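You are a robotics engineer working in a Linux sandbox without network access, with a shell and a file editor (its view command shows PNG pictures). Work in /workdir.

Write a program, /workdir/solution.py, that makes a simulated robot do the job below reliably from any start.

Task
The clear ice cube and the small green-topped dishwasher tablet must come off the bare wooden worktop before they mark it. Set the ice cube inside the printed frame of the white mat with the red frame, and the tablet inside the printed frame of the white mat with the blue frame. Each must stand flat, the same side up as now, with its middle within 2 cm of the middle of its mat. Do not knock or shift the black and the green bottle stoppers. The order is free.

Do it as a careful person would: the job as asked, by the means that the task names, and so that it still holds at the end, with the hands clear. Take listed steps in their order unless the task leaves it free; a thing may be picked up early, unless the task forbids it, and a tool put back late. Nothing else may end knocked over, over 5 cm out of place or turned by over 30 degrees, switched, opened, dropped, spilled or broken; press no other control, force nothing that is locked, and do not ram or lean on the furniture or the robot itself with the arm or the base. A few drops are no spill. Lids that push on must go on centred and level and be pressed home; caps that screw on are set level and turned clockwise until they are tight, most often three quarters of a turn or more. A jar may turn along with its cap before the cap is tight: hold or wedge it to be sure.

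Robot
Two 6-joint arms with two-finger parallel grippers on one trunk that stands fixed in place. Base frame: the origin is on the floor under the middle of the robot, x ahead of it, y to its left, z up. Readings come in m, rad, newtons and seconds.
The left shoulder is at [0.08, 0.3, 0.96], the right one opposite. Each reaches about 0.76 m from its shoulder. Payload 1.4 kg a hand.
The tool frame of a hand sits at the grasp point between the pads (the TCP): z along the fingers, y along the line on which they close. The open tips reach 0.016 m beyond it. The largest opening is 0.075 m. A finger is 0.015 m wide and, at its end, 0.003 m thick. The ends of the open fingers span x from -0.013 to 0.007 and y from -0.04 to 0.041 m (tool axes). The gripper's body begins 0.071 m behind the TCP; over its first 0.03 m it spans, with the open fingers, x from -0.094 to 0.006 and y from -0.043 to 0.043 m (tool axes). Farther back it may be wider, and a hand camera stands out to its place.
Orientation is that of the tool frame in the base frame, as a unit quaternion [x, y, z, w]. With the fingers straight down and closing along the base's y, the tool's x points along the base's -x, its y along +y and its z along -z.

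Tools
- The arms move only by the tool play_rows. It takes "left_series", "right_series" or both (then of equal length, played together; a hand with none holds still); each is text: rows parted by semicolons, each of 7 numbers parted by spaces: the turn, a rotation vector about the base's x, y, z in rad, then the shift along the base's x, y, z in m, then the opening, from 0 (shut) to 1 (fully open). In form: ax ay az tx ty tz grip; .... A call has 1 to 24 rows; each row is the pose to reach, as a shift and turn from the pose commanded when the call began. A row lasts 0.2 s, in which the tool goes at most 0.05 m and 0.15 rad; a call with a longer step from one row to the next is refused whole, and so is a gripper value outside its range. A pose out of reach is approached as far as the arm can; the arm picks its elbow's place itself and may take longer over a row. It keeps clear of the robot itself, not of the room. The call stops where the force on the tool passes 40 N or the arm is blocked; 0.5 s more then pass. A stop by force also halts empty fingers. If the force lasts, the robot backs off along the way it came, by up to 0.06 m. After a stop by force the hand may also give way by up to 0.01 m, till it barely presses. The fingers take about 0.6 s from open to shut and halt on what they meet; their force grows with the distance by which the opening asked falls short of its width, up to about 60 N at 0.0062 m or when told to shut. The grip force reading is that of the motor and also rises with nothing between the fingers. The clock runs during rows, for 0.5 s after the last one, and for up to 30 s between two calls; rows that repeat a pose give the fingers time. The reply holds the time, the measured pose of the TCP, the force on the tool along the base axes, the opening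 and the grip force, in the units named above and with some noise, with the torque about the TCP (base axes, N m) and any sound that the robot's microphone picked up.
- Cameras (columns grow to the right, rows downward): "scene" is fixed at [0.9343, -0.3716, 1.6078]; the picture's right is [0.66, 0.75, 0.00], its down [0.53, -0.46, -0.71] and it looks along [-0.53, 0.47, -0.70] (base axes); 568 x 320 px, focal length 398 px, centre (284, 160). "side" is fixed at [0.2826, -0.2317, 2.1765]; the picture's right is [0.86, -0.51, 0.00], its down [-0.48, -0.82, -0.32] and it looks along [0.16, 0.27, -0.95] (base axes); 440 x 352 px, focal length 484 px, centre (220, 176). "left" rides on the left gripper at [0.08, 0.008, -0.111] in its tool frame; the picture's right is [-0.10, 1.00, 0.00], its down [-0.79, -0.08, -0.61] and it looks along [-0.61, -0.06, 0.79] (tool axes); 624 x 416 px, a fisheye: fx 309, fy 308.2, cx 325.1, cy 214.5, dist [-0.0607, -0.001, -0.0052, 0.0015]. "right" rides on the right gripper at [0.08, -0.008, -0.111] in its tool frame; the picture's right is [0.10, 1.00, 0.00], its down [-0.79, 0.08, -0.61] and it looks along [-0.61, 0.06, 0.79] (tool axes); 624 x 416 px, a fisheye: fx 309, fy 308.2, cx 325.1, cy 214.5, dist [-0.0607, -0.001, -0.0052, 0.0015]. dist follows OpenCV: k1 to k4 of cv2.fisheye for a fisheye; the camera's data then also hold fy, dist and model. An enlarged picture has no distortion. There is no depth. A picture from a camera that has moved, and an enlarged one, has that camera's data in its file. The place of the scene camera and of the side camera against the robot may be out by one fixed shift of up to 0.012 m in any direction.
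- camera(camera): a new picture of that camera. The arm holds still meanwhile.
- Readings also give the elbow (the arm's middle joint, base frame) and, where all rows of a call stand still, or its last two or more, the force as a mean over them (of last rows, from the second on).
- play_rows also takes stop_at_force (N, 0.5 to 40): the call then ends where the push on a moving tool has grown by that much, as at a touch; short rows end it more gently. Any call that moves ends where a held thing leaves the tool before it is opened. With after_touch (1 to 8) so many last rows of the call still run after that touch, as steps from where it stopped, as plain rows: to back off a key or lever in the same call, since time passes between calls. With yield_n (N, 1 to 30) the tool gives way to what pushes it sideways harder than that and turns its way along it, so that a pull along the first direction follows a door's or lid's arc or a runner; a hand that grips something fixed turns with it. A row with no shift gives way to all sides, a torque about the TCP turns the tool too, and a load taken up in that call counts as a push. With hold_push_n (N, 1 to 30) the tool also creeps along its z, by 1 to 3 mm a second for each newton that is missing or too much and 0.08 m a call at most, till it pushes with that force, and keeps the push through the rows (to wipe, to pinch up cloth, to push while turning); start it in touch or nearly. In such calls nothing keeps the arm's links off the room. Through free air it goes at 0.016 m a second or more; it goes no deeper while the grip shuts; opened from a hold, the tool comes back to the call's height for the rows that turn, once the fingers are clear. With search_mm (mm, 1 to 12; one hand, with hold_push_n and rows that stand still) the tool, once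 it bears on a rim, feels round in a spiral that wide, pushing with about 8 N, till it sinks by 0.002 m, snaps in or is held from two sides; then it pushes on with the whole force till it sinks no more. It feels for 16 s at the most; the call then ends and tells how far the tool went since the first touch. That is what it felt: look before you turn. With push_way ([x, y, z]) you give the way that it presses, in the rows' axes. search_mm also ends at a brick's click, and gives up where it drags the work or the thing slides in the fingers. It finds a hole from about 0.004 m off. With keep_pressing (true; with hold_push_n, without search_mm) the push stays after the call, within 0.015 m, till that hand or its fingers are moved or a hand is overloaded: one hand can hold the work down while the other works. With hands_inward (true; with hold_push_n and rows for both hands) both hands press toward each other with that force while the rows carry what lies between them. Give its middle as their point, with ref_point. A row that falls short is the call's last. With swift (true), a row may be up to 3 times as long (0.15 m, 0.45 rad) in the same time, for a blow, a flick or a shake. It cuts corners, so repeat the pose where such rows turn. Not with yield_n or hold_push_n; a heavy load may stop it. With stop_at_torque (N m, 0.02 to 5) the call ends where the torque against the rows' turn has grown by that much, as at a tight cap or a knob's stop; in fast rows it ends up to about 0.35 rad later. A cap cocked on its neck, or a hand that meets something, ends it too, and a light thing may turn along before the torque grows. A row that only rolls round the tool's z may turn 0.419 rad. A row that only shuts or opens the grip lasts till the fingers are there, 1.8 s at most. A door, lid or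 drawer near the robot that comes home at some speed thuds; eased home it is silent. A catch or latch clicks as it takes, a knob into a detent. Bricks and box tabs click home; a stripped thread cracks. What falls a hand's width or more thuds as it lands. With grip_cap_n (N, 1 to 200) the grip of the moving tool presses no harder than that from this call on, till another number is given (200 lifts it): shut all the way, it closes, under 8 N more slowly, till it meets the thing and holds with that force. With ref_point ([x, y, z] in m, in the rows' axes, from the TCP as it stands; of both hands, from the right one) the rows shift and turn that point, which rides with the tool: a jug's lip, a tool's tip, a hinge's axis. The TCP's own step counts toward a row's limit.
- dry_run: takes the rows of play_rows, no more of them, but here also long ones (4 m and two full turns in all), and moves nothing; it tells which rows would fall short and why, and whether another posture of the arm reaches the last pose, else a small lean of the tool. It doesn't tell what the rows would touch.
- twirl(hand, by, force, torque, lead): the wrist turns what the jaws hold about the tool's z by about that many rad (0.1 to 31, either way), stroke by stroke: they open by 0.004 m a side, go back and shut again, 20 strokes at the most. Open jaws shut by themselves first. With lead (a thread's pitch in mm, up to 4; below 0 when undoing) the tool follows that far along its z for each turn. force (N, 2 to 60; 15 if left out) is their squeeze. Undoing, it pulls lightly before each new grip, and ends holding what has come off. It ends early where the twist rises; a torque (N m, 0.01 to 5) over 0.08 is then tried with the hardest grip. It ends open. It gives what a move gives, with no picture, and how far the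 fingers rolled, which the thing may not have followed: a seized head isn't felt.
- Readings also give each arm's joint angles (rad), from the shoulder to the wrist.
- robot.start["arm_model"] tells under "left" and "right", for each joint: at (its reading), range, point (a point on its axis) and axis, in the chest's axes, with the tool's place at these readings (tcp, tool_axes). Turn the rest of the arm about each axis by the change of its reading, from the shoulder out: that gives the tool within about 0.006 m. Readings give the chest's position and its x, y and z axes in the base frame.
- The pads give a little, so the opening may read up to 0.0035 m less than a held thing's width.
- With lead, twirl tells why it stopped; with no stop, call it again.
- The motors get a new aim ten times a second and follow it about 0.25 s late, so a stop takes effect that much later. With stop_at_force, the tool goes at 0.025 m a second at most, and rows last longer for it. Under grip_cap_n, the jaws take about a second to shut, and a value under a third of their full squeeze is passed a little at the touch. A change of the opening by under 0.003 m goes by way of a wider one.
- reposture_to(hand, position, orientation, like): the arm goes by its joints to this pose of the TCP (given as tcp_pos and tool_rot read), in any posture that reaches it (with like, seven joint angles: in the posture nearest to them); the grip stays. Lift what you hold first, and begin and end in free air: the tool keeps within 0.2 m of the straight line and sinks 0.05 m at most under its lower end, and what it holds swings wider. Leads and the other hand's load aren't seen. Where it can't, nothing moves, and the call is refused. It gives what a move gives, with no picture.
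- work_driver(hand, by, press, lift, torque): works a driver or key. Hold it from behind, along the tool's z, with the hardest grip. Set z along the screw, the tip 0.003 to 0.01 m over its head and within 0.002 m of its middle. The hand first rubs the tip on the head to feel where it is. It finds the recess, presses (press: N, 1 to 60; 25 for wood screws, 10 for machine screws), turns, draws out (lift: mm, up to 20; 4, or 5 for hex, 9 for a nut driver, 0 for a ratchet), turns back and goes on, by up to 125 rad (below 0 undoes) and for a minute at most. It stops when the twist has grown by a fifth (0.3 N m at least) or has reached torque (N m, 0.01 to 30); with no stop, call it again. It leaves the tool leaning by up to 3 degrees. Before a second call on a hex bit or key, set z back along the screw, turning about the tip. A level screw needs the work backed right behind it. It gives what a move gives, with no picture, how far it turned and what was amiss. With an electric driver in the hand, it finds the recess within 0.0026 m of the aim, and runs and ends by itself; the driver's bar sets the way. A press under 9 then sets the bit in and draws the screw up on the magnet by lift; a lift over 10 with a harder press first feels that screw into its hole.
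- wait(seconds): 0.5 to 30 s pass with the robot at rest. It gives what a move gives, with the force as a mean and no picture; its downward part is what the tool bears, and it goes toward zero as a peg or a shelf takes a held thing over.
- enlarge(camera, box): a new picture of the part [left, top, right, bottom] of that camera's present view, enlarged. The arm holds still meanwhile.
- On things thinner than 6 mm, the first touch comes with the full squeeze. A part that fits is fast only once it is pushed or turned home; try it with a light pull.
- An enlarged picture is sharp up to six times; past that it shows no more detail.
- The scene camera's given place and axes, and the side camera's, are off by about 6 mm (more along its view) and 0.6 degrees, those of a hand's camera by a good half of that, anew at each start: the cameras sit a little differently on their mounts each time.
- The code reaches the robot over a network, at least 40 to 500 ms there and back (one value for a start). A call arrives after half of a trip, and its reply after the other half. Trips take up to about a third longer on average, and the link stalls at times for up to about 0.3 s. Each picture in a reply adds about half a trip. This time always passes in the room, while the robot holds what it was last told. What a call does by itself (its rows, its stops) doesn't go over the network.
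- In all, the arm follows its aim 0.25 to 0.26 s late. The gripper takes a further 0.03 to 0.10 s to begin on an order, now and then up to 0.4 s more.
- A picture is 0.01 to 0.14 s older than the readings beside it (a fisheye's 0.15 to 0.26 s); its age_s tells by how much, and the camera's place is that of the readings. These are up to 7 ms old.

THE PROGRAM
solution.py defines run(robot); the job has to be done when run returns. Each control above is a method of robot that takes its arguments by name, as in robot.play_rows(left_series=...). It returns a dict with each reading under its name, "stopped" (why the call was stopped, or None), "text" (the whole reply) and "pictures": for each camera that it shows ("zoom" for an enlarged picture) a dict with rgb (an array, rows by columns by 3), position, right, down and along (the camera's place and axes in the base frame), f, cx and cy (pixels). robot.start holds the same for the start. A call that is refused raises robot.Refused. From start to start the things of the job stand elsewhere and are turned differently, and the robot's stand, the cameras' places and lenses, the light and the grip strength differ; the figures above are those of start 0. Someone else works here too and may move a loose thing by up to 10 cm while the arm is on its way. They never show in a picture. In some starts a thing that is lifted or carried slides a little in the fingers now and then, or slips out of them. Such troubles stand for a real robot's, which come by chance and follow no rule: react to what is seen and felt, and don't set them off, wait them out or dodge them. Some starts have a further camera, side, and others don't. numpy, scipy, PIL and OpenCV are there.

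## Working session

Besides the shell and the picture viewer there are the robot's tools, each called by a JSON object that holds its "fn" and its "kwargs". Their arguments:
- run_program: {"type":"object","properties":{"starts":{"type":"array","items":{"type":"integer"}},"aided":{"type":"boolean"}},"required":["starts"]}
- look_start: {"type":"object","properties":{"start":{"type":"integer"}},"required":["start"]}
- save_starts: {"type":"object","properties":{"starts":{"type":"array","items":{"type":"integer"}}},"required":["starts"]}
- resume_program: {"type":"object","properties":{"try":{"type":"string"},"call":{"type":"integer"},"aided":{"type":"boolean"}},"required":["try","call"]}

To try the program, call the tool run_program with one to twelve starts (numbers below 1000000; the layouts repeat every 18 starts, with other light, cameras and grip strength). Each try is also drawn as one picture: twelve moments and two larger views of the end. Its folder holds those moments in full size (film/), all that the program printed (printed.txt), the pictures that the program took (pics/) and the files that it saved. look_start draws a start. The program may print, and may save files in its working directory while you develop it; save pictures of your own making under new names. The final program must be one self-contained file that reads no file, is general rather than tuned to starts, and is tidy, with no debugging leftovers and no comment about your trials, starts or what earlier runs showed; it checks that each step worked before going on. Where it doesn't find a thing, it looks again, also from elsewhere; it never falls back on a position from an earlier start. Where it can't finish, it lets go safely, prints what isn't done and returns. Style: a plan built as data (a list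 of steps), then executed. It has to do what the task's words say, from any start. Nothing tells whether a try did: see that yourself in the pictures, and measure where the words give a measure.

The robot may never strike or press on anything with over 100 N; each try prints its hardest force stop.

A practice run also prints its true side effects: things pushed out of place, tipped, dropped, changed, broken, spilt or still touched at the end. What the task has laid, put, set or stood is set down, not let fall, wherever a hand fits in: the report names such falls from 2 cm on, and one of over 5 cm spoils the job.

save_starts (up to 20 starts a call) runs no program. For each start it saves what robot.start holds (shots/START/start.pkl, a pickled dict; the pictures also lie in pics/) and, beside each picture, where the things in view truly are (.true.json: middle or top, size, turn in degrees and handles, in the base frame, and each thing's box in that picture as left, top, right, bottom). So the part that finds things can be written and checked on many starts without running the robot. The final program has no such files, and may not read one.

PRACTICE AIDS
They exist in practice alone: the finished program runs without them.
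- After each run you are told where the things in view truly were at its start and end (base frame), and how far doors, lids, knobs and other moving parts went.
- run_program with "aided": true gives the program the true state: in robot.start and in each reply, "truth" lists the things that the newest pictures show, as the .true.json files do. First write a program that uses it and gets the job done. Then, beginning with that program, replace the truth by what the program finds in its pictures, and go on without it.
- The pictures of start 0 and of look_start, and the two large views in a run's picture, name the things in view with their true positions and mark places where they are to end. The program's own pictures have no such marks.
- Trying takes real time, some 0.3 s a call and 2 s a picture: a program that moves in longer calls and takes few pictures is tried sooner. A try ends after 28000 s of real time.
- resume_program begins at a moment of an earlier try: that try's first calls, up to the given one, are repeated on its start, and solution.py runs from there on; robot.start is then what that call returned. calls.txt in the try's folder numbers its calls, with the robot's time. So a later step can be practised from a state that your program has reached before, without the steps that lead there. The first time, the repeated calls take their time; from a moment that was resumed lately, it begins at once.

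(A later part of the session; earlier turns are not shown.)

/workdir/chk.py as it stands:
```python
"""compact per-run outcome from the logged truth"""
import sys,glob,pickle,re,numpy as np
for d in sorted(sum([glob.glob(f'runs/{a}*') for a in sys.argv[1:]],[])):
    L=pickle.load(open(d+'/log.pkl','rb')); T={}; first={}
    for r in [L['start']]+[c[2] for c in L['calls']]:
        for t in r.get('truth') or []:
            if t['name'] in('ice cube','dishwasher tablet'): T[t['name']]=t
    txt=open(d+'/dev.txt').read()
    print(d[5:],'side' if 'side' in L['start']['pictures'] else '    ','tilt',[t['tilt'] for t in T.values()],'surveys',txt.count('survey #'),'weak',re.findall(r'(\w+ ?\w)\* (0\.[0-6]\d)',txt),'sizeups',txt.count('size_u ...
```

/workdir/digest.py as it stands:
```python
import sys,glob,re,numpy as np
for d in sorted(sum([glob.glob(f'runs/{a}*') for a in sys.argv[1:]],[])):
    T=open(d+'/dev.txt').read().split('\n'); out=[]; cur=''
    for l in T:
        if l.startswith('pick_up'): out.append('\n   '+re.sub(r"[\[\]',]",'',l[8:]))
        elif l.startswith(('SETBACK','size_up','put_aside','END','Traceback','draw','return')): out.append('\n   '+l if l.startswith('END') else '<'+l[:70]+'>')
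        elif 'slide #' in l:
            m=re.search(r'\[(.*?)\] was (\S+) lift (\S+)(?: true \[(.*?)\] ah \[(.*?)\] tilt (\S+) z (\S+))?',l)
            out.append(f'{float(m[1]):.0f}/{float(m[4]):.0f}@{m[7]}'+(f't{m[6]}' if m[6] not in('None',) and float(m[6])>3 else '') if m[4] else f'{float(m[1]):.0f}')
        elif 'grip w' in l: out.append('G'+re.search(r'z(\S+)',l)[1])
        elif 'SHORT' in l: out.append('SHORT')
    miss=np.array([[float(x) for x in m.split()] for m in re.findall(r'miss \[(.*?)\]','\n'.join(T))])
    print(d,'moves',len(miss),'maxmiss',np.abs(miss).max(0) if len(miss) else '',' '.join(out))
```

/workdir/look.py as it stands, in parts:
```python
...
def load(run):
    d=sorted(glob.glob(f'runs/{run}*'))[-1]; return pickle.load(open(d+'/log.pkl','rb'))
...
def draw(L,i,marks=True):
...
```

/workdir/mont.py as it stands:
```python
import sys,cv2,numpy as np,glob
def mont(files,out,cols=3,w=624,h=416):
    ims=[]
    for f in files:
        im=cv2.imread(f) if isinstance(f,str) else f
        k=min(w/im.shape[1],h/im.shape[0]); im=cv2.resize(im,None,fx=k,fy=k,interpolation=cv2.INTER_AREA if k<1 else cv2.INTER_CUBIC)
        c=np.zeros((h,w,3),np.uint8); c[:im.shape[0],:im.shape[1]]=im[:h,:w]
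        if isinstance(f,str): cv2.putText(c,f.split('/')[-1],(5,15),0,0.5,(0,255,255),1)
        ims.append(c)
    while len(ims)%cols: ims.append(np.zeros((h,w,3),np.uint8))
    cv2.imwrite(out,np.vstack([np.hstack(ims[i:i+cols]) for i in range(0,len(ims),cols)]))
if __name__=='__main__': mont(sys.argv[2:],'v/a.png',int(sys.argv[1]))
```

{"fn": "run_program", "kwargs": {"starts": [100,101,102,103,104,105,106,107,108,109,110,112], "aided": true}}

```text
start 100: the program ran to its end; ended at 108 s after 94 calls; force stops 0; side effects: none; picture: runs/018_start100/film.png
truly, at the start (base frame, m): ice cube middle [0.583, 0.031, 0.926], turned -57.0 degrees; beer mat middle [0.494, 0.104, 0.911], turned -46.0 degrees; dishwasher tablet middle [0.477, -0.158, 0.918], turned 74.0 degrees; beer mat middle [0.596, -0.063, 0.911], turned -36.0 degrees; bottle stopper middle [0.602, 0.104, 0.927], turned 4.0 degrees; bottle stopper middle [0.666, -0.265, 0.927], turned -132.0 degrees; paper bag middle [0.67, 0.48, 1.025]; top left service counter drawer middle [0.672, -0.111, 0.779], slid to -0.0 (shut 0.0, open 0.475); bottle cooler door middle [0.435, 0.484, 0.498], turned to 0.0 degrees (shut 0.0, open 112.0)
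truly, at the end (base frame, m): ice cube middle [0.494, 0.106, 0.928], turned -48.0 degrees; beer mat middle [0.494, 0.104, 0.911], turned -46.0 degrees; dishwasher tablet middle [0.6, -0.06, 0.92], turned 113.0 degrees; beer mat middle [0.596, -0.063, 0.911], turned -36.0 degrees; bottle stopper middle [0.602, 0.104, 0.927], turned 4.0 degrees; bottle stopper middle [0.666, -0.265, 0.927], turned -132.0 degrees; paper bag middle [0.67, 0.48, 1.025]; bottle cooler door middle [0.435, 0.484, 0.498], turned to 0.0 degrees (shut 0.0, open 112.0)
truly, parts that move: top left service counter drawer slides from 0 (shut) to 475 (open) mm: -0 at the start, -0 to -0 on the way, -0 at the end; bottle cooler door turns from 0 (shut) to 112 (open) degrees: 0 at the start, 0 to 0 on the way, 0 at the end; spray bottle trigger turns from 0 (shut) to 20 (open) degrees: -0 at the start, -0 to -0 on the way, -0 at the end; second left service counter drawer slides from 0 (shut) to 475 (open) mm: 0 at the start, 0 to 0 on the way, 0 at the end
Setback: the tablet is not where it was.
The ice cube stands on the red-framed mat.
The tablet stands on the blue-framed mat.

start 101: the program ran to its end; ended at 214 s after 128 calls; force stops 0; side effects: none; picture: runs/018_start101/film.png
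truly, at the start (base frame, m): ice cube middle [0.729, 0.171, 0.926], turned -15.0 degrees; beer mat middle [0.584, 0.281, 0.911], turned -14.0 degrees; dishwasher tablet middle [0.547, 0.188, 0.918], turned 23.0 degrees; beer mat middle [0.594, -0.01, 0.911], turned 65.0 degrees; bottle stopper middle [0.812, 0.271, 0.927], turned -136.0 degrees; bottle stopper middle [0.701, 0.092, 0.927], turned -69.0 degrees; top left service counter drawer middle [0.772, 0.089, 0.779], slid to -0.0 (shut 0.0, open 0.475)
truly, at the end (base frame, m): ice cube middle [0.584, 0.281, 0.928], turned -3.0 degrees; beer mat middle [0.584, 0.281, 0.911], turned -14.0 degrees; dishwasher tablet middle [0.598, -0.012, 0.92], turned -31.0 degrees; beer mat middle [0.603, -0.015, 0.911], turned 65.0 degrees; bottle stopper middle [0.812, 0.271, 0.927], turned -136.0 degrees; bottle stopper middle [0.701, 0.092, 0.927], turned -69.0 degrees
truly, parts that move: top left service counter drawer slides from 0 (shut) to 475 (open) mm: -0 at the start, -0 to -0 on the way, -0 at the end; second left service counter drawer slides from 0 (shut) to 475 (open) mm: 0 at the start, 0 to 0 on the way, 0 at the end; spray bottle trigger turns from 0 (shut) to 20 (open) degrees: -0 at the start, -0 to -0 on the way, -0 at the end; third left service counter drawer slides from 0 (shut) to 475 (open) mm: 0 at the start, 0 to 0 on the way, 0 at the end
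Setback: the tablet has slid to the fingertips.
Setback: the ice cube is not where it was.
The ice cube stands on the red-framed mat.
The tablet stands on the blue-framed mat.

start 102: the program ran to its end; ended at 156 s after 166 calls; force stops 0; side effects: none; picture: runs/018_start102/film.png
truly, at the start (base frame, m): ice cube middle [0.59, -0.063, 0.926], turned 154.0 degrees; beer mat middle [0.667, 0.242, 0.911], turned 156.0 degrees; dishwasher tablet middle [0.628, -0.137, 0.918], turned -152.0 degrees; beer mat middle [0.656, -0.233, 0.913], turned 84.0 degrees; bottle stopper middle [0.869, 0.051, 0.927], turned 73.0 degrees; bottle stopper middle [0.882, -0.224, 0.927], turned -80.0 degrees
truly, at the end (base frame, m): ice cube middle [0.669, 0.244, 0.928], turned 173.0 degrees; beer mat middle [0.667, 0.242, 0.911], turned 156.0 degrees; dishwasher tablet middle [0.655, -0.235, 0.922], turned -175.0 degrees; beer mat middle [0.656, -0.233, 0.913], turned 84.0 degrees; bottle stopper middle [0.869, 0.051, 0.927], turned 73.0 degrees; bottle stopper middle [0.882, -0.224, 0.927], turned -80.0 degrees
truly, parts that move: top left service counter drawer slides from 0 (shut) to 475 (open) mm: -0 at the start, -0 to -0 on the way, -0 at the end; second left service counter drawer slides from 0 (shut) to 475 (open) mm: 0 at the start, 0 to 0 on the way, 0 at the end; spray bottle trigger turns from 0 (shut) to 20 (open) degrees: -0 at the start, -0 to -0 on the way, -0 at the end
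Setback: the ice cube is not where it was.
Setback: the tablet is not where it was.
The ice cube stands on the red-framed mat.
The tablet stands on the blue-framed mat.

start 103: the program ran to its end; ended at 121 s after 109 calls; force stops 0; side effects: none; picture: runs/018_start103/film.png
truly, at the start (base frame, m): ice cube middle [0.631, 0.087, 0.926], turned 39.0 degrees; beer mat middle [0.463, 0.089, 0.911], turned 55.0 degrees; dishwasher tablet middle [0.475, -0.172, 0.918], turned 59.0 degrees; beer mat middle [0.722, -0.185, 0.911], turned 61.0 degrees; bottle stopper middle [0.683, -0.028, 0.927], turned 5.0 degrees; bottle stopper middle [0.672, -0.314, 0.927], turned -54.0 degrees; paper bag middle [0.57, 0.58, 1.025]
truly, at the end (base frame, m): ice cube middle [0.456, 0.092, 0.928], turned 61.0 degrees; beer mat middle [0.463, 0.089, 0.911], turned 55.0 degrees; dishwasher tablet middle [0.716, -0.186, 0.92], turned 10.0 degrees; beer mat middle [0.722, -0.185, 0.911], turned 61.0 degrees; bottle stopper middle [0.683, -0.028, 0.927], turned 5.0 degrees; bottle stopper middle [0.672, -0.314, 0.927], turned -54.0 degrees; paper bag middle [0.57, 0.58, 1.025]
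truly, parts that move: spray bottle trigger turns from 0 (shut) to 20 (open) degrees: -0 at the start, -0 to -0 on the way, -0 at the end; top left service counter drawer slides from 0 (shut) to 475 (open) mm: -0 at the start, -0 to -0 on the way, -0 at the end; second left service counter drawer slides from 0 (shut) to 475 (open) mm: 0 at the start, 0 to 0 on the way, 0 at the end; tasting light switch turns from -25 (shut) to 25 (open) degrees: 25 at the start, 25 to 25 on the way, 25 at the end; aisle light switch turns from -25 (shut) to 25 (open) degrees: 25 at the start, 25 to 25 on the way, 25 at the end; counter light switch turns from -25 (shut) to 25 (open) degrees: 25 at the start, 25 to 25 on the way, 25 at the end
Setback: the ice cube is not where it was.
The ice cube stands on the red-framed mat.
The tablet stands on the blue-framed mat.

start 104: the program ran to its end; ended at 91 s after 100 calls; force stops 0; side effects: none; picture: runs/018_start104/film.png
truly, at the start (base frame, m): ice cube middle [0.62, -0.09, 0.926], turned -32.0 degrees; beer mat middle [0.544, 0.023, 0.911], turned -42.0 degrees; dishwasher tablet middle [0.524, -0.114, 0.918], turned 169.0 degrees; beer mat middle [0.561, -0.204, 0.911], turned 104.0 degrees; bottle stopper middle [0.663, -0.002, 0.927], turned 133.0 degrees; bottle stopper middle [0.8, -0.248, 0.927], turned -180.0 degrees; top left service counter drawer middle [0.722, 0.089, 0.779], slid to -0.0 (shut 0.0, open 0.475)
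truly, at the end (base frame, m): ice cube middle [0.543, 0.024, 0.928], turned -56.0 degrees; beer mat middle [0.544, 0.023, 0.911], turned -42.0 degrees; dishwasher tablet middle [0.563, -0.205, 0.92], turned -170.0 degrees; beer mat middle [0.561, -0.204, 0.911], turned 104.0 degrees; bottle stopper middle [0.663, -0.002, 0.927], turned 133.0 degrees; bottle stopper middle [0.8, -0.248, 0.927], turned -180.0 degrees; top left service counter drawer middle [0.722, 0.089, 0.779], slid to -0.0 (shut 0.0, open 0.475)
truly, parts that move: top left service counter drawer slides from 0 (shut) to 475 (open) mm: -0 at the start, -0 to -0 on the way, -0 at the end; second left service counter drawer slides from 0 (shut) to 475 (open) mm: 0 at the start, 0 to 0 on the way, 0 at the end
The ice cube stands on the red-framed mat.
The tablet stands on the blue-framed mat.

start 105: the program ran to its end; ended at 112 s after 109 calls; force stops 0; side effects: none; picture: runs/018_start105/film.png
truly, at the start (base frame, m): ice cube middle [0.598, 0.064, 0.926], turned -82.0 degrees; beer mat middle [0.615, 0.151, 0.911], turned -141.0 degrees; dishwasher tablet middle [0.554, -0.096, 0.918], turned 12.0 degrees; beer mat middle [0.666, -0.119, 0.911], turned 64.0 degrees; bottle stopper middle [0.682, -0.024, 0.927], turned 96.0 degrees; bottle stopper middle [0.766, -0.305, 0.927], turned -11.0 degrees
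truly, at the end (base frame, m): ice cube middle [0.615, 0.153, 0.928], turned -105.0 degrees; beer mat middle [0.615, 0.151, 0.911], turned -141.0 degrees; dishwasher tablet middle [0.667, -0.119, 0.92], turned 17.0 degrees; beer mat middle [0.666, -0.119, 0.911], turned 64.0 degrees; bottle stopper middle [0.682, -0.024, 0.927], turned 96.0 degrees; bottle stopper middle [0.766, -0.305, 0.927], turned -11.0 degrees
truly, parts that move: top left service counter drawer slides from 0 (shut) to 475 (open) mm: -0 at the start, -0 to -0 on the way, -0 at the end; second left service counter drawer slides from 0 (shut) to 475 (open) mm: 0 at the start, 0 to 0 on the way, 0 at the end; spray bottle trigger turns from 0 (shut) to 20 (open) degrees: -0 at the start, -0 to -0 on the way, -0 at the end
Setback: the tablet is not where it was.
The ice cube stands on the red-framed mat.
The tablet stands on the blue-framed mat.

start 106: the program ran to its end; ended at 143 s after 94 calls; force stops 0; side effects: none; picture: runs/018_start106/film.png
truly, at the start (base frame, m): ice cube middle [0.535, -0.028, 0.926], turned -127.0 degrees; beer mat middle [0.558, 0.186, 0.911], turned 122.0 degrees; dishwasher tablet middle [0.605, -0.059, 0.918], turned 43.0 degrees; beer mat middle [0.531, -0.198, 0.911], turned -99.0 degrees; bottle stopper middle [0.577, 0.056, 0.927], turned -155.0 degrees; bottle stopper middle [0.706, -0.138, 0.927], turned 90.0 degrees; top left service counter drawer middle [0.722, 0.089, 0.779], slid to -0.0 (shut 0.0, open 0.475)
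truly, at the end (base frame, m): ice cube middle [0.56, 0.186, 0.928], turned -103.0 degrees; beer mat middle [0.558, 0.186, 0.911], turned 122.0 degrees; dishwasher tablet middle [0.528, -0.201, 0.92], turned 13.0 degrees; beer mat middle [0.531, -0.198, 0.911], turned -99.0 degrees; bottle stopper middle [0.577, 0.056, 0.927], turned -155.0 degrees; bottle stopper middle [0.706, -0.138, 0.927], turned 90.0 degrees
truly, parts that move: top left service counter drawer slides from 0 (shut) to 475 (open) mm: -0 at the start, -0 to -0 on the way, -0 at the end; second left service counter drawer slides from 0 (shut) to 475 (open) mm: 0 at the start, 0 to 0 on the way, 0 at the end; spray bottle trigger turns from 0 (shut) to 20 (open) degrees: -0 at the start, -0 to -0 on the way, -0 at the end
The ice cube stands on the red-framed mat.
The tablet stands on the blue-framed mat.

start 107: the program ran to its end; ended at 235 s after 161 calls; force stops 0; side effects: none; picture: runs/018_start107/film.png
truly, at the start (base frame, m): ice cube middle [0.657, -0.093, 0.926], turned -74.0 degrees; beer mat middle [0.532, 0.139, 0.911], turned 159.0 degrees; dishwasher tablet middle [0.502, -0.091, 0.918], turned 142.0 degrees; beer mat middle [0.556, -0.216, 0.911], turned -126.0 degrees; bottle stopper middle [0.692, 0.143, 0.927], turned -14.0 degrees; bottle stopper middle [0.702, -0.269, 0.927], turned -133.0 degrees; top left service counter drawer middle [0.722, 0.039, 0.779], slid to -0.0 (shut 0.0, open 0.475)
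truly, at the end (base frame, m): ice cube middle [0.535, 0.136, 0.928], turned -108.0 degrees; beer mat middle [0.532, 0.139, 0.911], turned 159.0 degrees; dishwasher tablet middle [0.556, -0.217, 0.92], turned 100.0 degrees; beer mat middle [0.556, -0.216, 0.911], turned -126.0 degrees; bottle stopper middle [0.692, 0.143, 0.927], turned -14.0 degrees; bottle stopper middle [0.702, -0.269, 0.927], turned -133.0 degrees
truly, parts that move: top left service counter drawer slides from 0 (shut) to 475 (open) mm: -0 at the start, -0 to -0 on the way, -0 at the end; second left service counter drawer slides from 0 (shut) to 475 (open) mm: 0 at the start, 0 to 0 on the way, 0 at the end; spray bottle trigger turns from 0 (shut) to 20 (open) degrees: -0 at the start, -0 to -0 on the way, -0 at the end
Setback: the right arm was stopped: stopped in row 6 (right hand): the held thing left the tool; the commanded pose is now the measured one.
Setback: the right arm was stopped: stopped in row 1 (right hand): the held thing left the tool; the commanded pose is now the measured one.
Setback: the ice cube is off the middle of its mat.
The ice cube stands on the red-framed mat.
The tablet stands on the blue-framed mat.

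start 108: the program ran to its end; ended at 121 s after 102 calls; force stops 0; side effects: none; picture: runs/018_start108/film.png
truly, at the start (base frame, m): ice cube middle [0.557, -0.002, 0.926], turned -4.0 degrees; beer mat middle [0.543, 0.287, 0.911], turned 108.0 degrees; dishwasher tablet middle [0.582, 0.11, 0.918], turned -177.0 degrees; beer mat middle [0.594, -0.117, 0.911], turned -91.0 degrees; bottle stopper middle [0.65, 0.099, 0.927], turned -69.0 degrees; bottle stopper middle [0.612, 0.014, 0.927], turned 109.0 degrees; top left service counter drawer middle [0.722, 0.089, 0.779], slid to -0.0 (shut 0.0, open 0.475)
truly, at the end (base frame, m): ice cube middle [0.541, 0.289, 0.928], turned -1.0 degrees; beer mat middle [0.543, 0.287, 0.911], turned 108.0 degrees; dishwasher tablet middle [0.6, -0.117, 0.92], turned -161.0 degrees; beer mat middle [0.594, -0.117, 0.911], turned -91.0 degrees; bottle stopper middle [0.65, 0.099, 0.927], turned -69.0 degrees; bottle stopper middle [0.612, 0.014, 0.927], turned 109.0 degrees
truly, parts that move: top left service counter drawer slides from 0 (shut) to 475 (open) mm: -0 at the start, -0 to -0 on the way, -0 at the end; second left service counter drawer slides from 0 (shut) to 475 (open) mm: 0 at the start, 0 to 0 on the way, 0 at the end; spray bottle trigger turns from 0 (shut) to 20 (open) degrees: -0 at the start, -0 to -0 on the way, -0 at the end
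The ice cube stands on the red-framed mat.
The tablet stands on the blue-framed mat.

start 109: the program ran to its end; ended at 131 s after 94 calls; force stops 0; side effects: none; picture: runs/018_start109/film.png
truly, at the start (base frame, m): ice cube middle [0.455, -0.011, 0.926], turned -143.0 degrees; beer mat middle [0.398, 0.175, 0.911], turned 97.0 degrees; dishwasher tablet middle [0.369, -0.123, 0.918], turned -117.0 degrees; beer mat middle [0.587, -0.098, 0.911], turned -51.0 degrees; bottle stopper middle [0.617, -0.014, 0.927], turned -96.0 degrees; bottle stopper middle [0.691, -0.162, 0.927], turned 37.0 degrees; paper bag middle [0.57, 0.58, 1.025]
truly, at the end (base frame, m): ice cube middle [0.399, 0.179, 0.928], turned -124.0 degrees; beer mat middle [0.398, 0.175, 0.911], turned 97.0 degrees; dishwasher tablet middle [0.587, -0.095, 0.92], turned -159.0 degrees; beer mat middle [0.587, -0.098, 0.911], turned -51.0 degrees; bottle stopper middle [0.617, -0.014, 0.927], turned -96.0 degrees; bottle stopper middle [0.691, -0.162, 0.927], turned 37.0 degrees; paper bag middle [0.57, 0.58, 1.025]
truly, parts that move: top left service counter drawer slides from 0 (shut) to 475 (open) mm: -0 at the start, -0 to -0 on the way, -0 at the end; second left service counter drawer slides from 0 (shut) to 475 (open) mm: 0 at the start, 0 to 0 on the way, 0 at the end; spray bottle trigger turns from 0 (shut) to 20 (open) degrees: -0 at the start, -0 to -0 on the way, -0 at the end; third left service counter drawer slides from 0 (shut) to 475 (open) mm: 0 at the start, 0 to 0 on the way, 0 at the end; aisle light switch turns from -25 (shut) to 25 (open) degrees: 25 at the start, 25 to 25 on the way, 25 at the end
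The ice cube stands on the red-framed mat.
The tablet stands on the blue-framed mat.

start 110: the program ran to its end; ended at 187 s after 126 calls; force stops 0; side effects: none; picture: runs/018_start110/film.png
truly, at the start (base frame, m): ice cube middle [0.524, 0.23, 0.926], turned -179.0 degrees; beer mat middle [0.562, 0.34, 0.911], turned -1.0 degrees; dishwasher tablet middle [0.603, 0.029, 0.918], turned -83.0 degrees; beer mat middle [0.658, -0.166, 0.911], turned -41.0 degrees; bottle stopper middle [0.725, 0.308, 0.927], turned 42.0 degrees; bottle stopper middle [0.636, 0.088, 0.927], turned 107.0 degrees; top left service counter drawer middle [0.722, 0.139, 0.779], slid to -0.0 (shut 0.0, open 0.475); second left service counter drawer middle [0.722, 0.139, 0.635], slid to 0.0 (shut 0.0, open 0.475)
truly, at the end (base frame, m): ice cube middle [0.561, 0.341, 0.928], turned -176.0 degrees; beer mat middle [0.562, 0.34, 0.911], turned -1.0 degrees; dishwasher tablet middle [0.656, -0.167, 0.92], turned -167.0 degrees; beer mat middle [0.658, -0.166, 0.911], turned -41.0 degrees; bottle stopper middle [0.725, 0.308, 0.927], turned 42.0 degrees; bottle stopper middle [0.636, 0.088, 0.927], turned 107.0 degrees
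truly, parts that move: top left service counter drawer slides from 0 (shut) to 475 (open) mm: -0 at the start, -0 to -0 on the way, -0 at the end; second left service counter drawer slides from 0 (shut) to 475 (open) mm: 0 at the start, 0 to 0 on the way, 0 at the end; spray bottle trigger turns from 0 (shut) to 20 (open) degrees: -0 at the start, -0 to -0 on the way, -0 at the end
Setback: the tablet is not where it was.
Setback: the right arm can't move the tablet.
The ice cube stands on the red-framed mat.
The tablet stands on the blue-framed mat.

start 112: the program ran to its end; ended at 123 s after 94 calls; force stops 0; side effects: none; picture: runs/018_start112/film.png
truly, at the start (base frame, m): ice cube middle [0.605, 0.153, 0.926], turned 45.0 degrees; beer mat middle [0.534, 0.31, 0.911], turned 79.0 degrees; dishwasher tablet middle [0.535, 0.034, 0.918], turned 121.0 degrees; beer mat middle [0.653, -0.085, 0.911], turned 74.0 degrees; bottle stopper middle [0.789, 0.22, 0.927], turned 88.0 degrees; bottle stopper middle [0.68, 0.07, 0.927], turned 152.0 degrees; top left service counter drawer middle [0.722, 0.139, 0.779], slid to -0.0 (shut 0.0, open 0.475); second left service counter drawer middle [0.722, 0.139, 0.635], slid to 0.0 (shut 0.0, open 0.475)
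truly, at the end (base frame, m): ice cube middle [0.533, 0.311, 0.928], turned 92.0 degrees; beer mat middle [0.534, 0.31, 0.911], turned 79.0 degrees; dishwasher tablet middle [0.653, -0.086, 0.92], turned 110.0 degrees; beer mat middle [0.653, -0.085, 0.911], turned 74.0 degrees; bottle stopper middle [0.789, 0.22, 0.927], turned 88.0 degrees; bottle stopper middle [0.68, 0.07, 0.927], turned 152.0 degrees
truly, parts that move: top left service counter drawer slides from 0 (shut) to 475 (open) mm: -0 at the start, -0 to -0 on the way, -0 at the end; second left service counter drawer slides from 0 (shut) to 475 (open) mm: 0 at the start, 0 to 0 on the way, 0 at the end; spray bottle trigger turns from 0 (shut) to 20 (open) degrees: -0 at the start, -0 to -0 on the way, -0 at the end
The ice cube stands on the red-framed mat.
The tablet stands on the blue-framed mat.
```

```bash
cd /workdir; python chk.py 018; python digest.py 018_start101 018_start102 018_start107 018_start110 018_start103 | cut -c1-600; grep -B12 -A7 "held thing left" runs/018_start107/dev.txt | cut -c1-150
```

```text
018_start100 side tilt [0, 0] surveys 1 weak [] sizeups 0 missed 11
018_start101 side tilt [0, 0] surveys 1 weak [] sizeups 0 missed 0
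018_start102 side tilt [0, 2] surveys 1 weak [('ice e', '0.68')] sizeups 0 missed 6
018_start103 side tilt [0, 0] surveys 1 weak [] sizeups 0 missed 4
018_start104 side tilt [0, 0] surveys 1 weak [] sizeups 0 missed 1
018_start105 side tilt [0, 0] surveys 1 weak [('bluet', '0.69'), ('stop1', '0.52')] sizeups 0 missed 2
018_start106 side tilt [0, 0] surveys 1 weak [] sizeups 0 missed 4
018_start107 side tilt [0, 0] surveys 1 weak [('stop2', '0.63')] sizeups 0 missed 7
018_start108      tilt [0, 0] surveys 1 weak [] sizeups 0 missed 0
018_start109 side tilt [0, 0] surveys 1 weak [] sizeups 0 missed 1
018_start110      tilt [0, 0] surveys 1 weak [('tablt', '0.66')] sizeups 0 missed 4
018_start112 side tilt [0, 0] surveys 1 weak [] sizeups 0 missed 2
runs/018_start101 moves 52 maxmiss [ 4.9  4.6 13.3] 
   left tablet  cost 0.40 lean 44 h 20 ah 5 tw 0 op 53 G18.0 -1/0@11 6/5@13 8/8@18 8/8@16 10/10@14 <SETBACK the tablet has slid to the fingertips> <put_aside ['left']> G30.1 
   left ice cube  cost 0.89 lean 54 h 21 ah 6 tw 270 op 58 <SETBACK the ice cube is not where it was> 
   left tablet  cost 0.13 lean 46 h 19 ah 5 tw 0 op 53 G21.9 -0/-0@15t5 -1/-1@20t5 -0/-1@20t5 G24.1 
   left ice cube  cost 0.89 lean 54 h 21 ah 6 tw 270 op 58 G17.7 -0/0@14 -0/-0@15 -0/-0@17 -2/-1@15 -1/-2@16 -1/-2@18 -1/-2@17 -1/-2@38 G18.2 
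   END t=209.4 calls=128 cpu=13
runs/018_start102 moves 55 maxmiss [3.2 3.4 9.6] 
   left ice cube  cost 0.22 lean 50 h 22 ah 5 tw 270 op 58 <SETBACK the ice cube is not where it was> 
   left ice cube  cost 0.25 lean 50 h 22 ah 5 tw 270 op 58 G20.0 -2/1@12 -2/-0@15 -2/-2@13 -2/-3@16 -2/-2@16 -2/-3@17 -2/-3@15 -2/-3@21 -1/-3@28 -2/-2@23 G24.3 
   right tablet  cost 0.06 lean 42 h 20 ah 5 tw 0 op 53 <SETBACK the tablet is not where it was> 
   right tablet  cost 3.41 lean 54 h 21 ah 6 tw -8 op 53 G23.6 -3/-2@27 -4/-4@15 -4/-4@18 -3/-4@23 -3/-4@21 G24.1 
   END t=155.8 calls=166 cpu=24
runs/018_start103 moves 46 maxmiss [ 4.1  3.2 11. ] 
   left ice cube  cost 0.28 lean 46 h 23 ah 5 tw 270 op 58 <SETBACK the ice cube is not where it was> 
   left ice cube  cost 1.40 lean 54 h 21 ah 6 tw 286 op 58 G23.3 3/1@16 0/0@16 1/0@14 2/-0@17 2/-1@17 2/-1@18 2/-2@19 -2/-1@18 -2/-1@21 G24.3 
   right tablet  cost 2.44 lean 54 h 21 ah 6 tw 0 op 53 G21.3 -1/0@14 -1/-0@18 -0/-1@18 0/-3@22 -0/-3@21 -0/-3@20 0/-3@21 -0/1@18 G26.7 
   END t=120.5 calls=109 cpu=12
runs/018_start107 moves 64 maxmiss [ 5.7  3.4 15. ] 
   right ice cube  cost 0.47 lean 50 h 22 ah 5 tw 8 op 58 G23.3 -4/-2@19 -2/-1@44 0/-0@46 0/-0@48 <SETBACK the right arm was stopped: stopped in row 6 (right hand): the > <put_aside ['right']> <SETBACK the ice cube slipped out of the fingers> <SETBACK the right arm was stopped: stopped in row 1 (right hand): the > 
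   left ice cube  cost 0.65 lean 48 h 22 ah 5 tw -8 op 58 G22.7 10/10@7 10/9@13 10/12@14 8/12@13 10/12@16 G40.7 <SETBACK the ice cube is off the middle of its mat> 
   left ice cube  cost 0.00 lean 38 h 23 ah 4 tw 0 op 58 G23.7 -2/-1@16 0/-1@17 G23.2 
   right tablet  cost 0.45 lean 38 h 20 ah 4 tw 270 op 64 G20.4 -2/0@15 -2/0@17 -1/-1@16 -0/-0@16 -0/-0@19 G22.6 
   END t=231.8 calls=161 cpu=15
runs/018_start110 moves 58 maxmiss [ 5.1  2.8 10.7] 
   left ice cube  cost 0.03 lean 38 h 23 ah 4 tw 0 op 58 G22.3 0/0@12 0/-0@21 0/-0@18 -1/0@18 0/0@18 G24.2 
   right tablet  cost 0.81 lean 52 h 19 ah 6 tw 270 op 64 <SETBACK the tablet is not where it was> <SETBACK the right arm can't move the tablet> 
   left tablet  cost 1.65 lean 52 h 19 ah 6 tw 262 op 64 G18.6 -0/0@10 -0/-1@16 -0/-2@18 -0/1@15 -0/3@14 -1/4@12 G23.3 
   right tablet  cost 0.24 lean 46 h 19 ah 5 tw 0 op 53 G17.3 -2/0@14 -1/-0@17 -1/-1@17 -0/-0@15 -1/-1@14 -1/-2@20 G18.6 
   END t=185.1 calls=126 cpu=13
    look e=[0.4 3.0 2.0][1.7 -0.4 0.8] #41: stop1 0.98 [6.7 -3.6]; stop2!REJ 0.56 [3.6 1.6]; stopp MISSED
      t48 move->[648 -100 72] miss [0.6 0.5 -0.5][-0.1 -0.0 -0.0] F[-2 -1 -2] w31.8 r22 
      t50 move->[631 -72 72] miss [1.2 0.4 5.8][0.3 -0.8 0.1] F[6 2 -0] w31.8 r27 
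    slide #45 [-2.5] was 0 lift 43 true [-0.8] ah [-2.9] tilt 0 z 44 f16.1
    look e=[0.6 1.9 2.2][1.8 -0.2 0.7] #45: red-t 0.88 [1.5 -2.4]1; stop2 0.71 [3.7 1.9]
      t53 move->[631 -74 72] miss [1.0 -0.0 5.0][0.2 -0.6 0.2] F[7 3 1] w31.8 r29 
      t55 move->[616 -50 72] miss [1.6 0.2 3.3][0.2 -0.2 0.0] F[6 2 1] w31.8 r34 
    slide #49 [0.5] was 0 lift 46 true [-0.3] ah [-2.6] tilt 0 z 46 f16.1
    look e=[0.9 2.1 2.2][1.8 -0.2 0.7] #49: red-t 0.95 [1.7 -1.9]1; stop2 0.69 [3.9 2.0]
      t58 move->[598 -22 72] miss [1.3 -0.3 1.3][0.4 -0.3 0.2] F[4 1 0] w31.8 r36 
    slide #52 [0.0] was 0 lift 48 true [-0.3] ah [-2.2] tilt 0 z 48 f16.2
    look e=[1.0 2.3 2.4][1.8 -0.2 0.7] #52: red-t 0.96 [1.6 -2.0]1; stop2 0.72 [3.9 1.8]
SETBACK the right arm was stopped: stopped in row 6 (right hand): the held thing left the tool; the commanded pose is now the measured one
put_aside ['right']
SETBACK the ice cube slipped out of the fingers
SETBACK the right arm was stopped: stopped in row 1 (right hand): the held thing left the tool; the commanded pose is now the measured one
approach ['left', 'ice cube', '']
park ['right']
      t66 move->[571 2 90] miss [-0.9 0.7 2.6][0.1 -0.1 0.2] F[6 2 2] w0.1 r40 
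      t70 move->[310 -300 110] miss [0.5 2.0 -2.9][0.1 -0.3 0.7] F[2 1 0] w0.1 r128 
      t72 move->[394 303 22] miss [1.6 -0.2 1.5][-0.0 -0.5 -0.0] F[0 0 -2] w75.0 r98 
      t74 move->[395 302 90] miss [-1.0 -0.2 -5.5][-0.1 0.9 0.1] F[-4 1 -3] w75.0 r-1000 
      t79 move->[559 46 108] miss [-2.6 -1.0 -0.4][-0.2 -0.2 -0.3] F[-7 3 -3] w75.0 r14 
```

```bash
cd /workdir; for s in 100 101 102 103 105; do echo == $s; grep -B1 "not where it was" runs/018_start$s/dev.txt | grep look | cut -c1-330; done; echo; grep -B14 -A1 "off the middle" runs/018_start107/dev.txt | cut -c1-150; cat t_dist.py | head -30
```

```text
== 100
    look e=[-2.6 0.4 -0.2][-2.8 -2.1 0.8] #56: table MISSED; bluet 0.63 [8.6 -0.3]0; stop1!REJ 0.15 [8.2 -0.7]; stopp MISSED; tablt* 0.96 [7.2 -2.4]1
== 101
    look e=[1.2 0.1 0.7][0.1 1.8 1.2] #48: stop1 0.99 [0.3 -1.0]; stop2 0.75 [1.6 2.8]; ice e 0.90 [15.3 -4.0]-1
== 102
    look e=[2.0 -3.6 2.5][1.0 0.8 -5.0] #62: tablt 0.78 [1.2 -8.9]0; bluet!REJ 0.35 [1.1 -8.2]0; blue- MISSED; stop1 0.58 [-1.9 -8.9]; stop2 0.79 [1.7 -6.6]; ice e!REJ -0.04 [-2.9 -6.2]1; ice c MISSED
    look e=[5.0 -9.2 0.3][-2.1 0.3 4.2] #128: table MISSED; bluet 0.91 [3.4 -3.7]0; stop1 0.84 [3.5 -1.5]; stop2 0.83 [4.9 -2.6]; tablt* 0.96 [2.9 -2.8]0
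== 103
    look e=[1.7 1.2 1.2][0.3 1.2 -2.4] #15: tablt 0.90 [2.6 -3.2]1; stop1 0.93 [3.9 -4.8]; ice c MISSED; ice e* 0.92 [0.9 -3.9]2
== 105
    look e=[3.8 -1.1 0.2][1.1 2.0 -3.8] #77: table MISSED; bluet 0.68 [-2.7 -2.8]-0; stop1 0.91 [-1.0 -2.0]; stop2 0.80 [0.6 -6.8]; tablt* 0.91 [-1.1 -2.3]-1

    look e=[2.7 -2.7 -10.3][-0.4 -3.5 -0.7] #87: tablt 0.79 [4.7 1.5]0; red-t 0.91 [0.2 4.7]1; stop2 0.87 [2.0 7.5]
      t122 move->[515 149 51] miss [-0.7 0.4 -0.2][0.1 0.2 0.1] F[4 -2 0] w31.4 r138 
    slide #90 [9.5] was 10 lift 28 true [12.1] ah [9.8] tilt 2 z 16 f15.9
    look e=[2.9 -2.0 -10.6][-0.7 -3.6 -0.6] #90: tablt 0.68 [4.2 1.2]0; red-t 0.92 [-0.0 4.7]1; stop2 0.89 [1.5 7.2]
set_down ['left', 'ice cube', '']
      t125 move->[519 148 43] miss [2.5 -2.1 2.9][0.0 -0.3 0.1] F[-2 0 0] w31.4 r141 
      t127 move->[519 148 43] miss [2.4 -0.2 3.3][-0.2 -0.7 -0.1] F[-4 2 -2] w31.4 r139 
      t129 move->[519 148 43] miss [-0.7 -0.2 1.0][0.3 0.1 0.1] F[-4 1 -1] w31.1 r139 
      t131 move->[526 146 28] miss [-5.7 3.4 -13.0][0.9 2.3 0.3] F[-4 2 2] w31.1 r137 
      grip w58.1 f0.1 z40.7 F[-2 1 -1]
inspect ['left', 'ice cube', '']
      t136 move->[522 146 81] miss [-0.2 -0.2 6.2][-0.2 -0.7 -0.0] F[-0 0 -2] w58.1 r125 
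    mount [0.1 -2.8 0.3] 0.68
    look e=[3.9 -1.3 -11.9][-1.0 -3.7 -0.2] #99: tablt 0.81 [4.3 0.8]0; red-t 0.87 [0.2 5.4]1; stop2 0.91 [2.2 6.9]; ice e 0.78 [-2.6 6.4]-1
SETBACK the ice cube is off the middle of its mat
approach ['left', 'ice cube', '']
import pickle,glob,numpy as np,sys
for d in sorted(glob.glob('runs/0*/log.pkl')):
    L=pickle.load(open(d,'rb'))
    if not isinstance(L,dict) or 'calls' not in L or not L['start'].get('truth'): continue
    P=[(t['name'],np.array(t['centre'])) for t in L['start']['truth'] if t['name'].split()[-1] in('cube','mat','tablet','stopper')]
    held=False; gripped=0
    for i,(n,k,r) in enumerate(L['calls']):
        if n=='play_rows':
            s=[v for kk,v in k.items() if 'series' in kk][0]; h=float(s.split()[-1])==0
            gripped+=h and not held; held=h; side='left' if 'left_series' in k else 'right'; tcp=r[side+'_tcp_pos']; tm=r['time']
        for t in r.get('truth') or []:
            c=[j for j,p in enumerate(P) if p[0]==t['name']]
            if not c: continue
            j=min(c,key=lambda j:np.linalg.norm(P[j][1]-t['centre'])); a=P[j][1]; b=np.array(t['centre'])
            if np.linalg.norm(a-b)>0.04 and not (held and np.linalg.norm(b-tcp)<0.05) and np.linalg.norm(a-b)<0.13:
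                f=lambda p:min(np.hypot(p[0]-0.06,abs(p[1])-0.3),9)
                print(d[5:-8],i,tm,t['name'],a[:2],b[:2],'d%.3f'%np.linalg.norm(a-b),'reach %.3f->%.3f'%(f(a),f(b)),'grips',gripped,'held',held,'hand dist %.2f'%np.linalg.norm(a-tcp))
            P[j]=(P[j][0],b)
```

```bash
cd /workdir; sed -i "s#glob.glob('runs/0\*/log.pkl')#glob.glob('runs/'+sys.argv[1]+'*/log.pkl')#" t_dist.py; python t_dist.py 018 | cut -c1-150; echo; grep -n -B8 -A4 "#48:" runs/018_start101/dev.txt | cut -c1-190; echo; sed -n 1,16p runs/018_start102/dev.txt | cut -c1-230; echo; grep "slide #\|grip w\|pick_up" runs/018_start107/dev.txt | sed -n 7,16p
```

```text
018_start100 54 61.9 dishwasher tablet [ 0.477 -0.158] [ 0.472 -0.222] d0.064 reach 0.441->0.419 grips 1 held False hand dist 0.04
018_start102 123 104.0 dishwasher tablet [ 0.628 -0.137] [ 0.723 -0.144] d0.095 reach 0.591->0.681 grips 1 held False hand dist 0.04
018_start103 7 11.2 ice cube [0.631 0.087] [0.705 0.152] d0.098 reach 0.609->0.662 grips 0 held False hand dist 0.05
018_start105 75 69.7 dishwasher tablet [ 0.554 -0.096] [ 0.557 -0.155] d0.059 reach 0.534->0.518 grips 1 held False hand dist 0.05
018_start107 52 61.9 ice cube [ 0.596 -0.017] [0.596 0.024] d0.063 reach 0.606->0.603 grips 1 held True hand dist 0.03
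018_start110 49 71.9 dishwasher tablet [0.603 0.029] [0.595 0.118] d0.089 reach 0.607->0.565 grips 1 held False hand dist 0.04

40-    mount [4.8 -4.0 4.2] 0.68
41-    look e=[2.7 1.3 1.3][0.0 1.7 1.8] #42: tablt 0.85 [-1.6 -0.4]2; bluet 0.96 [-5.2 -1.8]1; stop1 0.98 [-0.4 -1.6]; stop2 0.73 [-0.6 1.4]
42-approach ['left', 'ice cube', '']
43-      t74 move->[687 182 106] miss [-2.2 2.2 -5.0][0.2 0.8 0.2] F[10 -2 3] w74.7 r10 
44-    mount [4.4 -4.0 4.7] 0.80
45-    look e=[1.4 -0.9 1.0][0.0 1.8 1.2] #45: stop1 0.97 [0.4 -1.1]; stop2 0.91 [0.9 2.6]; ice e 0.98 [-0.7 0.0]-0
46-pick_up ['left', 'ice cube', ''] cost 0.89 lean 54 h 21 ah 6 tw 270 op 58
47-      t79 move->[704 178 65] miss [-0.9 -0.4 0.8][-0.2 0.1 -0.1] F[-15 2 -3] w62.9 r14 
48:    look e=[1.2 0.1 0.7][0.1 1.8 1.2] #48: stop1 0.99 [0.3 -1.0]; stop2 0.75 [1.6 2.8]; ice e 0.90 [15.3 -4.0]-1
49-SETBACK the ice cube is not where it was
50-approach ['left', 'tablet', '']
51-      t84 move->[695 182 90] miss [-0.3 -0.2 3.3][-0.1 -0.2 -0.1] F[-2 -0 -2] w58.4 r13 
52-      t87 move->[534 63 105] miss [-1.9 3.2 -1.2][0.3 0.3 0.1] F[4 -3 1] w74.9 r58 

survey []
    survey #40: red-t* 0.94 [-7.7 -25.2]1; bluet* 0.98 [-1.9 -16.1]0; stop1* 0.87 [-7.5 -19.1]; tablt* 0.94 [-2.5 -17.9]1; stop2* 0.92 [-3.6 -16.4]; ice e* 0.68 [2.9 -0.3]5
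approach ['left', 'ice cube', '']
      t16 move->[397 298 15] miss [1.5 0.9 1.1][-0.0 -0.5 0.1] F[0 0 -0] w74.8 r102 
      t18 move->[396 297 90] miss [-0.4 -1.1 -4.8][0.0 0.8 -0.2] F[-3 -0 -2] w74.8 r-1000 
      t22 move->[552 -48 107] miss [0.5 -0.5 -3.2][0.6 -0.0 -0.2] F[-6 6 -2] w74.8 r28 
    mount [1.4 1.5 -1.3] 0.60
    look e=[1.3 -2.4 1.5][1.3 1.3 -4.7] #45: tablt 0.92 [-3.0 -14.1]-0; bluet 0.46 [-1.4 -10.3]0; stop1 0.77 [-4.9 -12.7]; ice e 0.47 [-4.0 -7.2]0
      t26 move->[547 -51 107] miss [1.2 -0.2 1.0][0.1 -0.1 -0.2] F[-4 4 -2] w74.8 r26 
pick_up ['left', 'ice cube', ''] cost 0.22 lean 50 h 22 ah 5 tw 270 op 58
      t28 move->[563 -59 66] miss [-0.6 -0.6 0.9][-0.4 -0.4 0.2] F[-5 2 -1] w57.9 r27 
    mount [1.4 1.5 -1.3] 0.60
    look e=[2.0 -3.6 2.5][1.0 0.8 -5.0] #62: tablt 0.78 [1.2 -8.9]0; bluet!REJ 0.35 [1.1 -8.2]0; blue- MISSED; stop1 0.58 [-1.9 -8.9]; stop2 0.79 [1.7 -6.6]; ice e!REJ -0.04 [-2.9 -6.2]1; ice c MISSED
SETBACK the ice cube is not where it was
approach ['left', 'ice cube', '']
      t35 move->[555 -55 90] miss [-1.0 -0.2 4.8][-0.3 -0.3 0.1] F[0 1 -2] w57.9 r24 

pick_up ['left', 'ice cube', ''] cost 0.65 lean 48 h 22 ah 5 tw -8 op 58
      grip w31.8 f16.3 z22.7 F[4 -2 2]
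    slide #77 [10.0] was 0 lift 16 true [9.5] ah [9.2] tilt 3 z 7 f16.1
    slide #81 [10.0] was 10 lift 22 true [9.3] ah [7.2] tilt 1 z 13 f16.2
    slide #84 [10.0] was 10 lift 26 true [12.4] ah [8.2] tilt 1 z 14 f16.1
    slide #87 [8.0] was 10 lift 26 true [12.5] ah [9.3] tilt 2 z 13 f16.2
    slide #90 [9.5] was 10 lift 28 true [12.1] ah [9.8] tilt 2 z 16 f15.9
      grip w58.1 f0.1 z40.7 F[-2 1 -1]
pick_up ['left', 'ice cube', ''] cost 0.00 lean 38 h 23 ah 4 tw 0 op 58
      grip w31.8 f16.5 z23.7 F[4 -1 1]
```

```bash
cd /workdir; python - <<'E'
from look import *
ims=[]
for run,cs in (('018_start101',(45,48,-48)),('018_start102',(45,-45,49))):
    L=load(run)
    for c in cs: ims.append(draw(L,abs(c)-1,c>0)); print(run,c,L['calls'][abs(c)-1][0])
mont(ims,'v/a.png',3,420,420)
E
grep -A16 "pick_up \['left', 'ice cube', ''\] cost 0.65" -B6 runs/018_start107/dev.txt | cut -c1-200
```

```text
018_start101 45 enlarge
018_start101 48 enlarge
018_start101 -48 enlarge
018_start102 45 enlarge
018_start102 -45 enlarge
018_start102 49 enlarge
      t72 move->[394 303 22] miss [1.6 -0.2 1.5][-0.0 -0.5 -0.0] F[0 0 -2] w75.0 r98 
      t74 move->[395 302 90] miss [-1.0 -0.2 -5.5][-0.1 0.9 0.1] F[-4 1 -3] w75.0 r-1000 
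      t79 move->[559 46 108] miss [-2.6 -1.0 -0.4][-0.2 -0.2 -0.3] F[-7 3 -3] w75.0 r14 
    mount [0.2 -2.8 -0.5] 0.59
    look e=[-2.8 -6.1 -3.0][-2.4 -2.3 1.3] #61: tablt 0.95 [3.9 -3.7]1; bluet 0.56 [5.1 -3.2]0; stop1 0.82 [7.0 -4.5]; stop2 0.91 [6.6 1.2]; ice e 0.81 [4.1 -1.2]2
      t85 move->[560 16 107] miss [1.0 -0.2 -6.1][-0.1 0.8 0.2] F[-5 4 -3] w75.0 r14 
pick_up ['left', 'ice cube', ''] cost 0.65 lean 48 h 22 ah 5 tw -8 op 58
      t87 move->[575 20 66] miss [0.7 -0.2 -15.0][0.7 1.3 -0.1] F[0 -0 2] w58.3 r24 
      t89 move->[575 20 66] miss [0.2 0.5 7.1][-0.4 -0.5 0.1] F[-6 3 -1] w58.3 r25 
      t91 move->[575 20 66] miss [0.4 -0.2 5.6][-0.2 -0.8 -0.0] F[-1 1 -3] w58.3 r24 
    mount [0.1 -2.8 -0.1] 0.65
    look e=[4.9 -12.2 -5.9][-2.0 -1.8 0.8] #67: red-t 0.04 [1.8 4.1]0; stopp MISSED; stop2 0.89 [2.4 7.4]; ice e!REJ 0.00 [1.8 5.3]3; ice c MISSED; ice e* 0.80 [-7.1 1.5]-3
      t95 move->[581 25 28] miss [1.4 -0.1 -1.9][-0.2 -0.0 -0.0] F[3 -3 0] w58.3 r42 
    mount [0.1 -2.8 0.3] 0.68
    look e=[3.8 -9.3 -7.9][-1.5 -1.9 0.3] #70: red-t 0.65 [0.4 3.2]1; stop2 0.58 [2.4 6.9]; ice e 0.91 [-7.2 3.6]-5
      t98 move->[584 28 22] miss [0.3 -1.4 -0.2][0.3 0.2 -0.1] F[5 -3 2] w58.3 r45 
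      grip w31.8 f16.3 z22.7 F[4 -2 2]
      t105 move->[575 28 39] miss [1.2 -1.7 5.7][-0.5 -0.7 -0.1] F[-5 2 -3] w32.5 r45 
      t107 move->[575 28 39] miss [-1.2 1.7 -0.5][0.2 0.4 -0.2] F[8 -4 1] w31.4 r44 
carry ['left', 'ice cube', '']
    slide #77 [10.0] was 0 lift 16 true [9.5] ah [9.2] tilt 3 z 7 f16.1
    look e=[2.8 -5.9 -6.9][-1.1 -2.2 -0.0] #77: red-t 0.68 [0.2 3.5]0; stop2 0.59 [2.3 6.9]
      t110 move->[578 29 51] miss [2.0 -0.4 1.1][-0.3 -0.4 0.1] F[1 0 -0] w31.4 r36 
```

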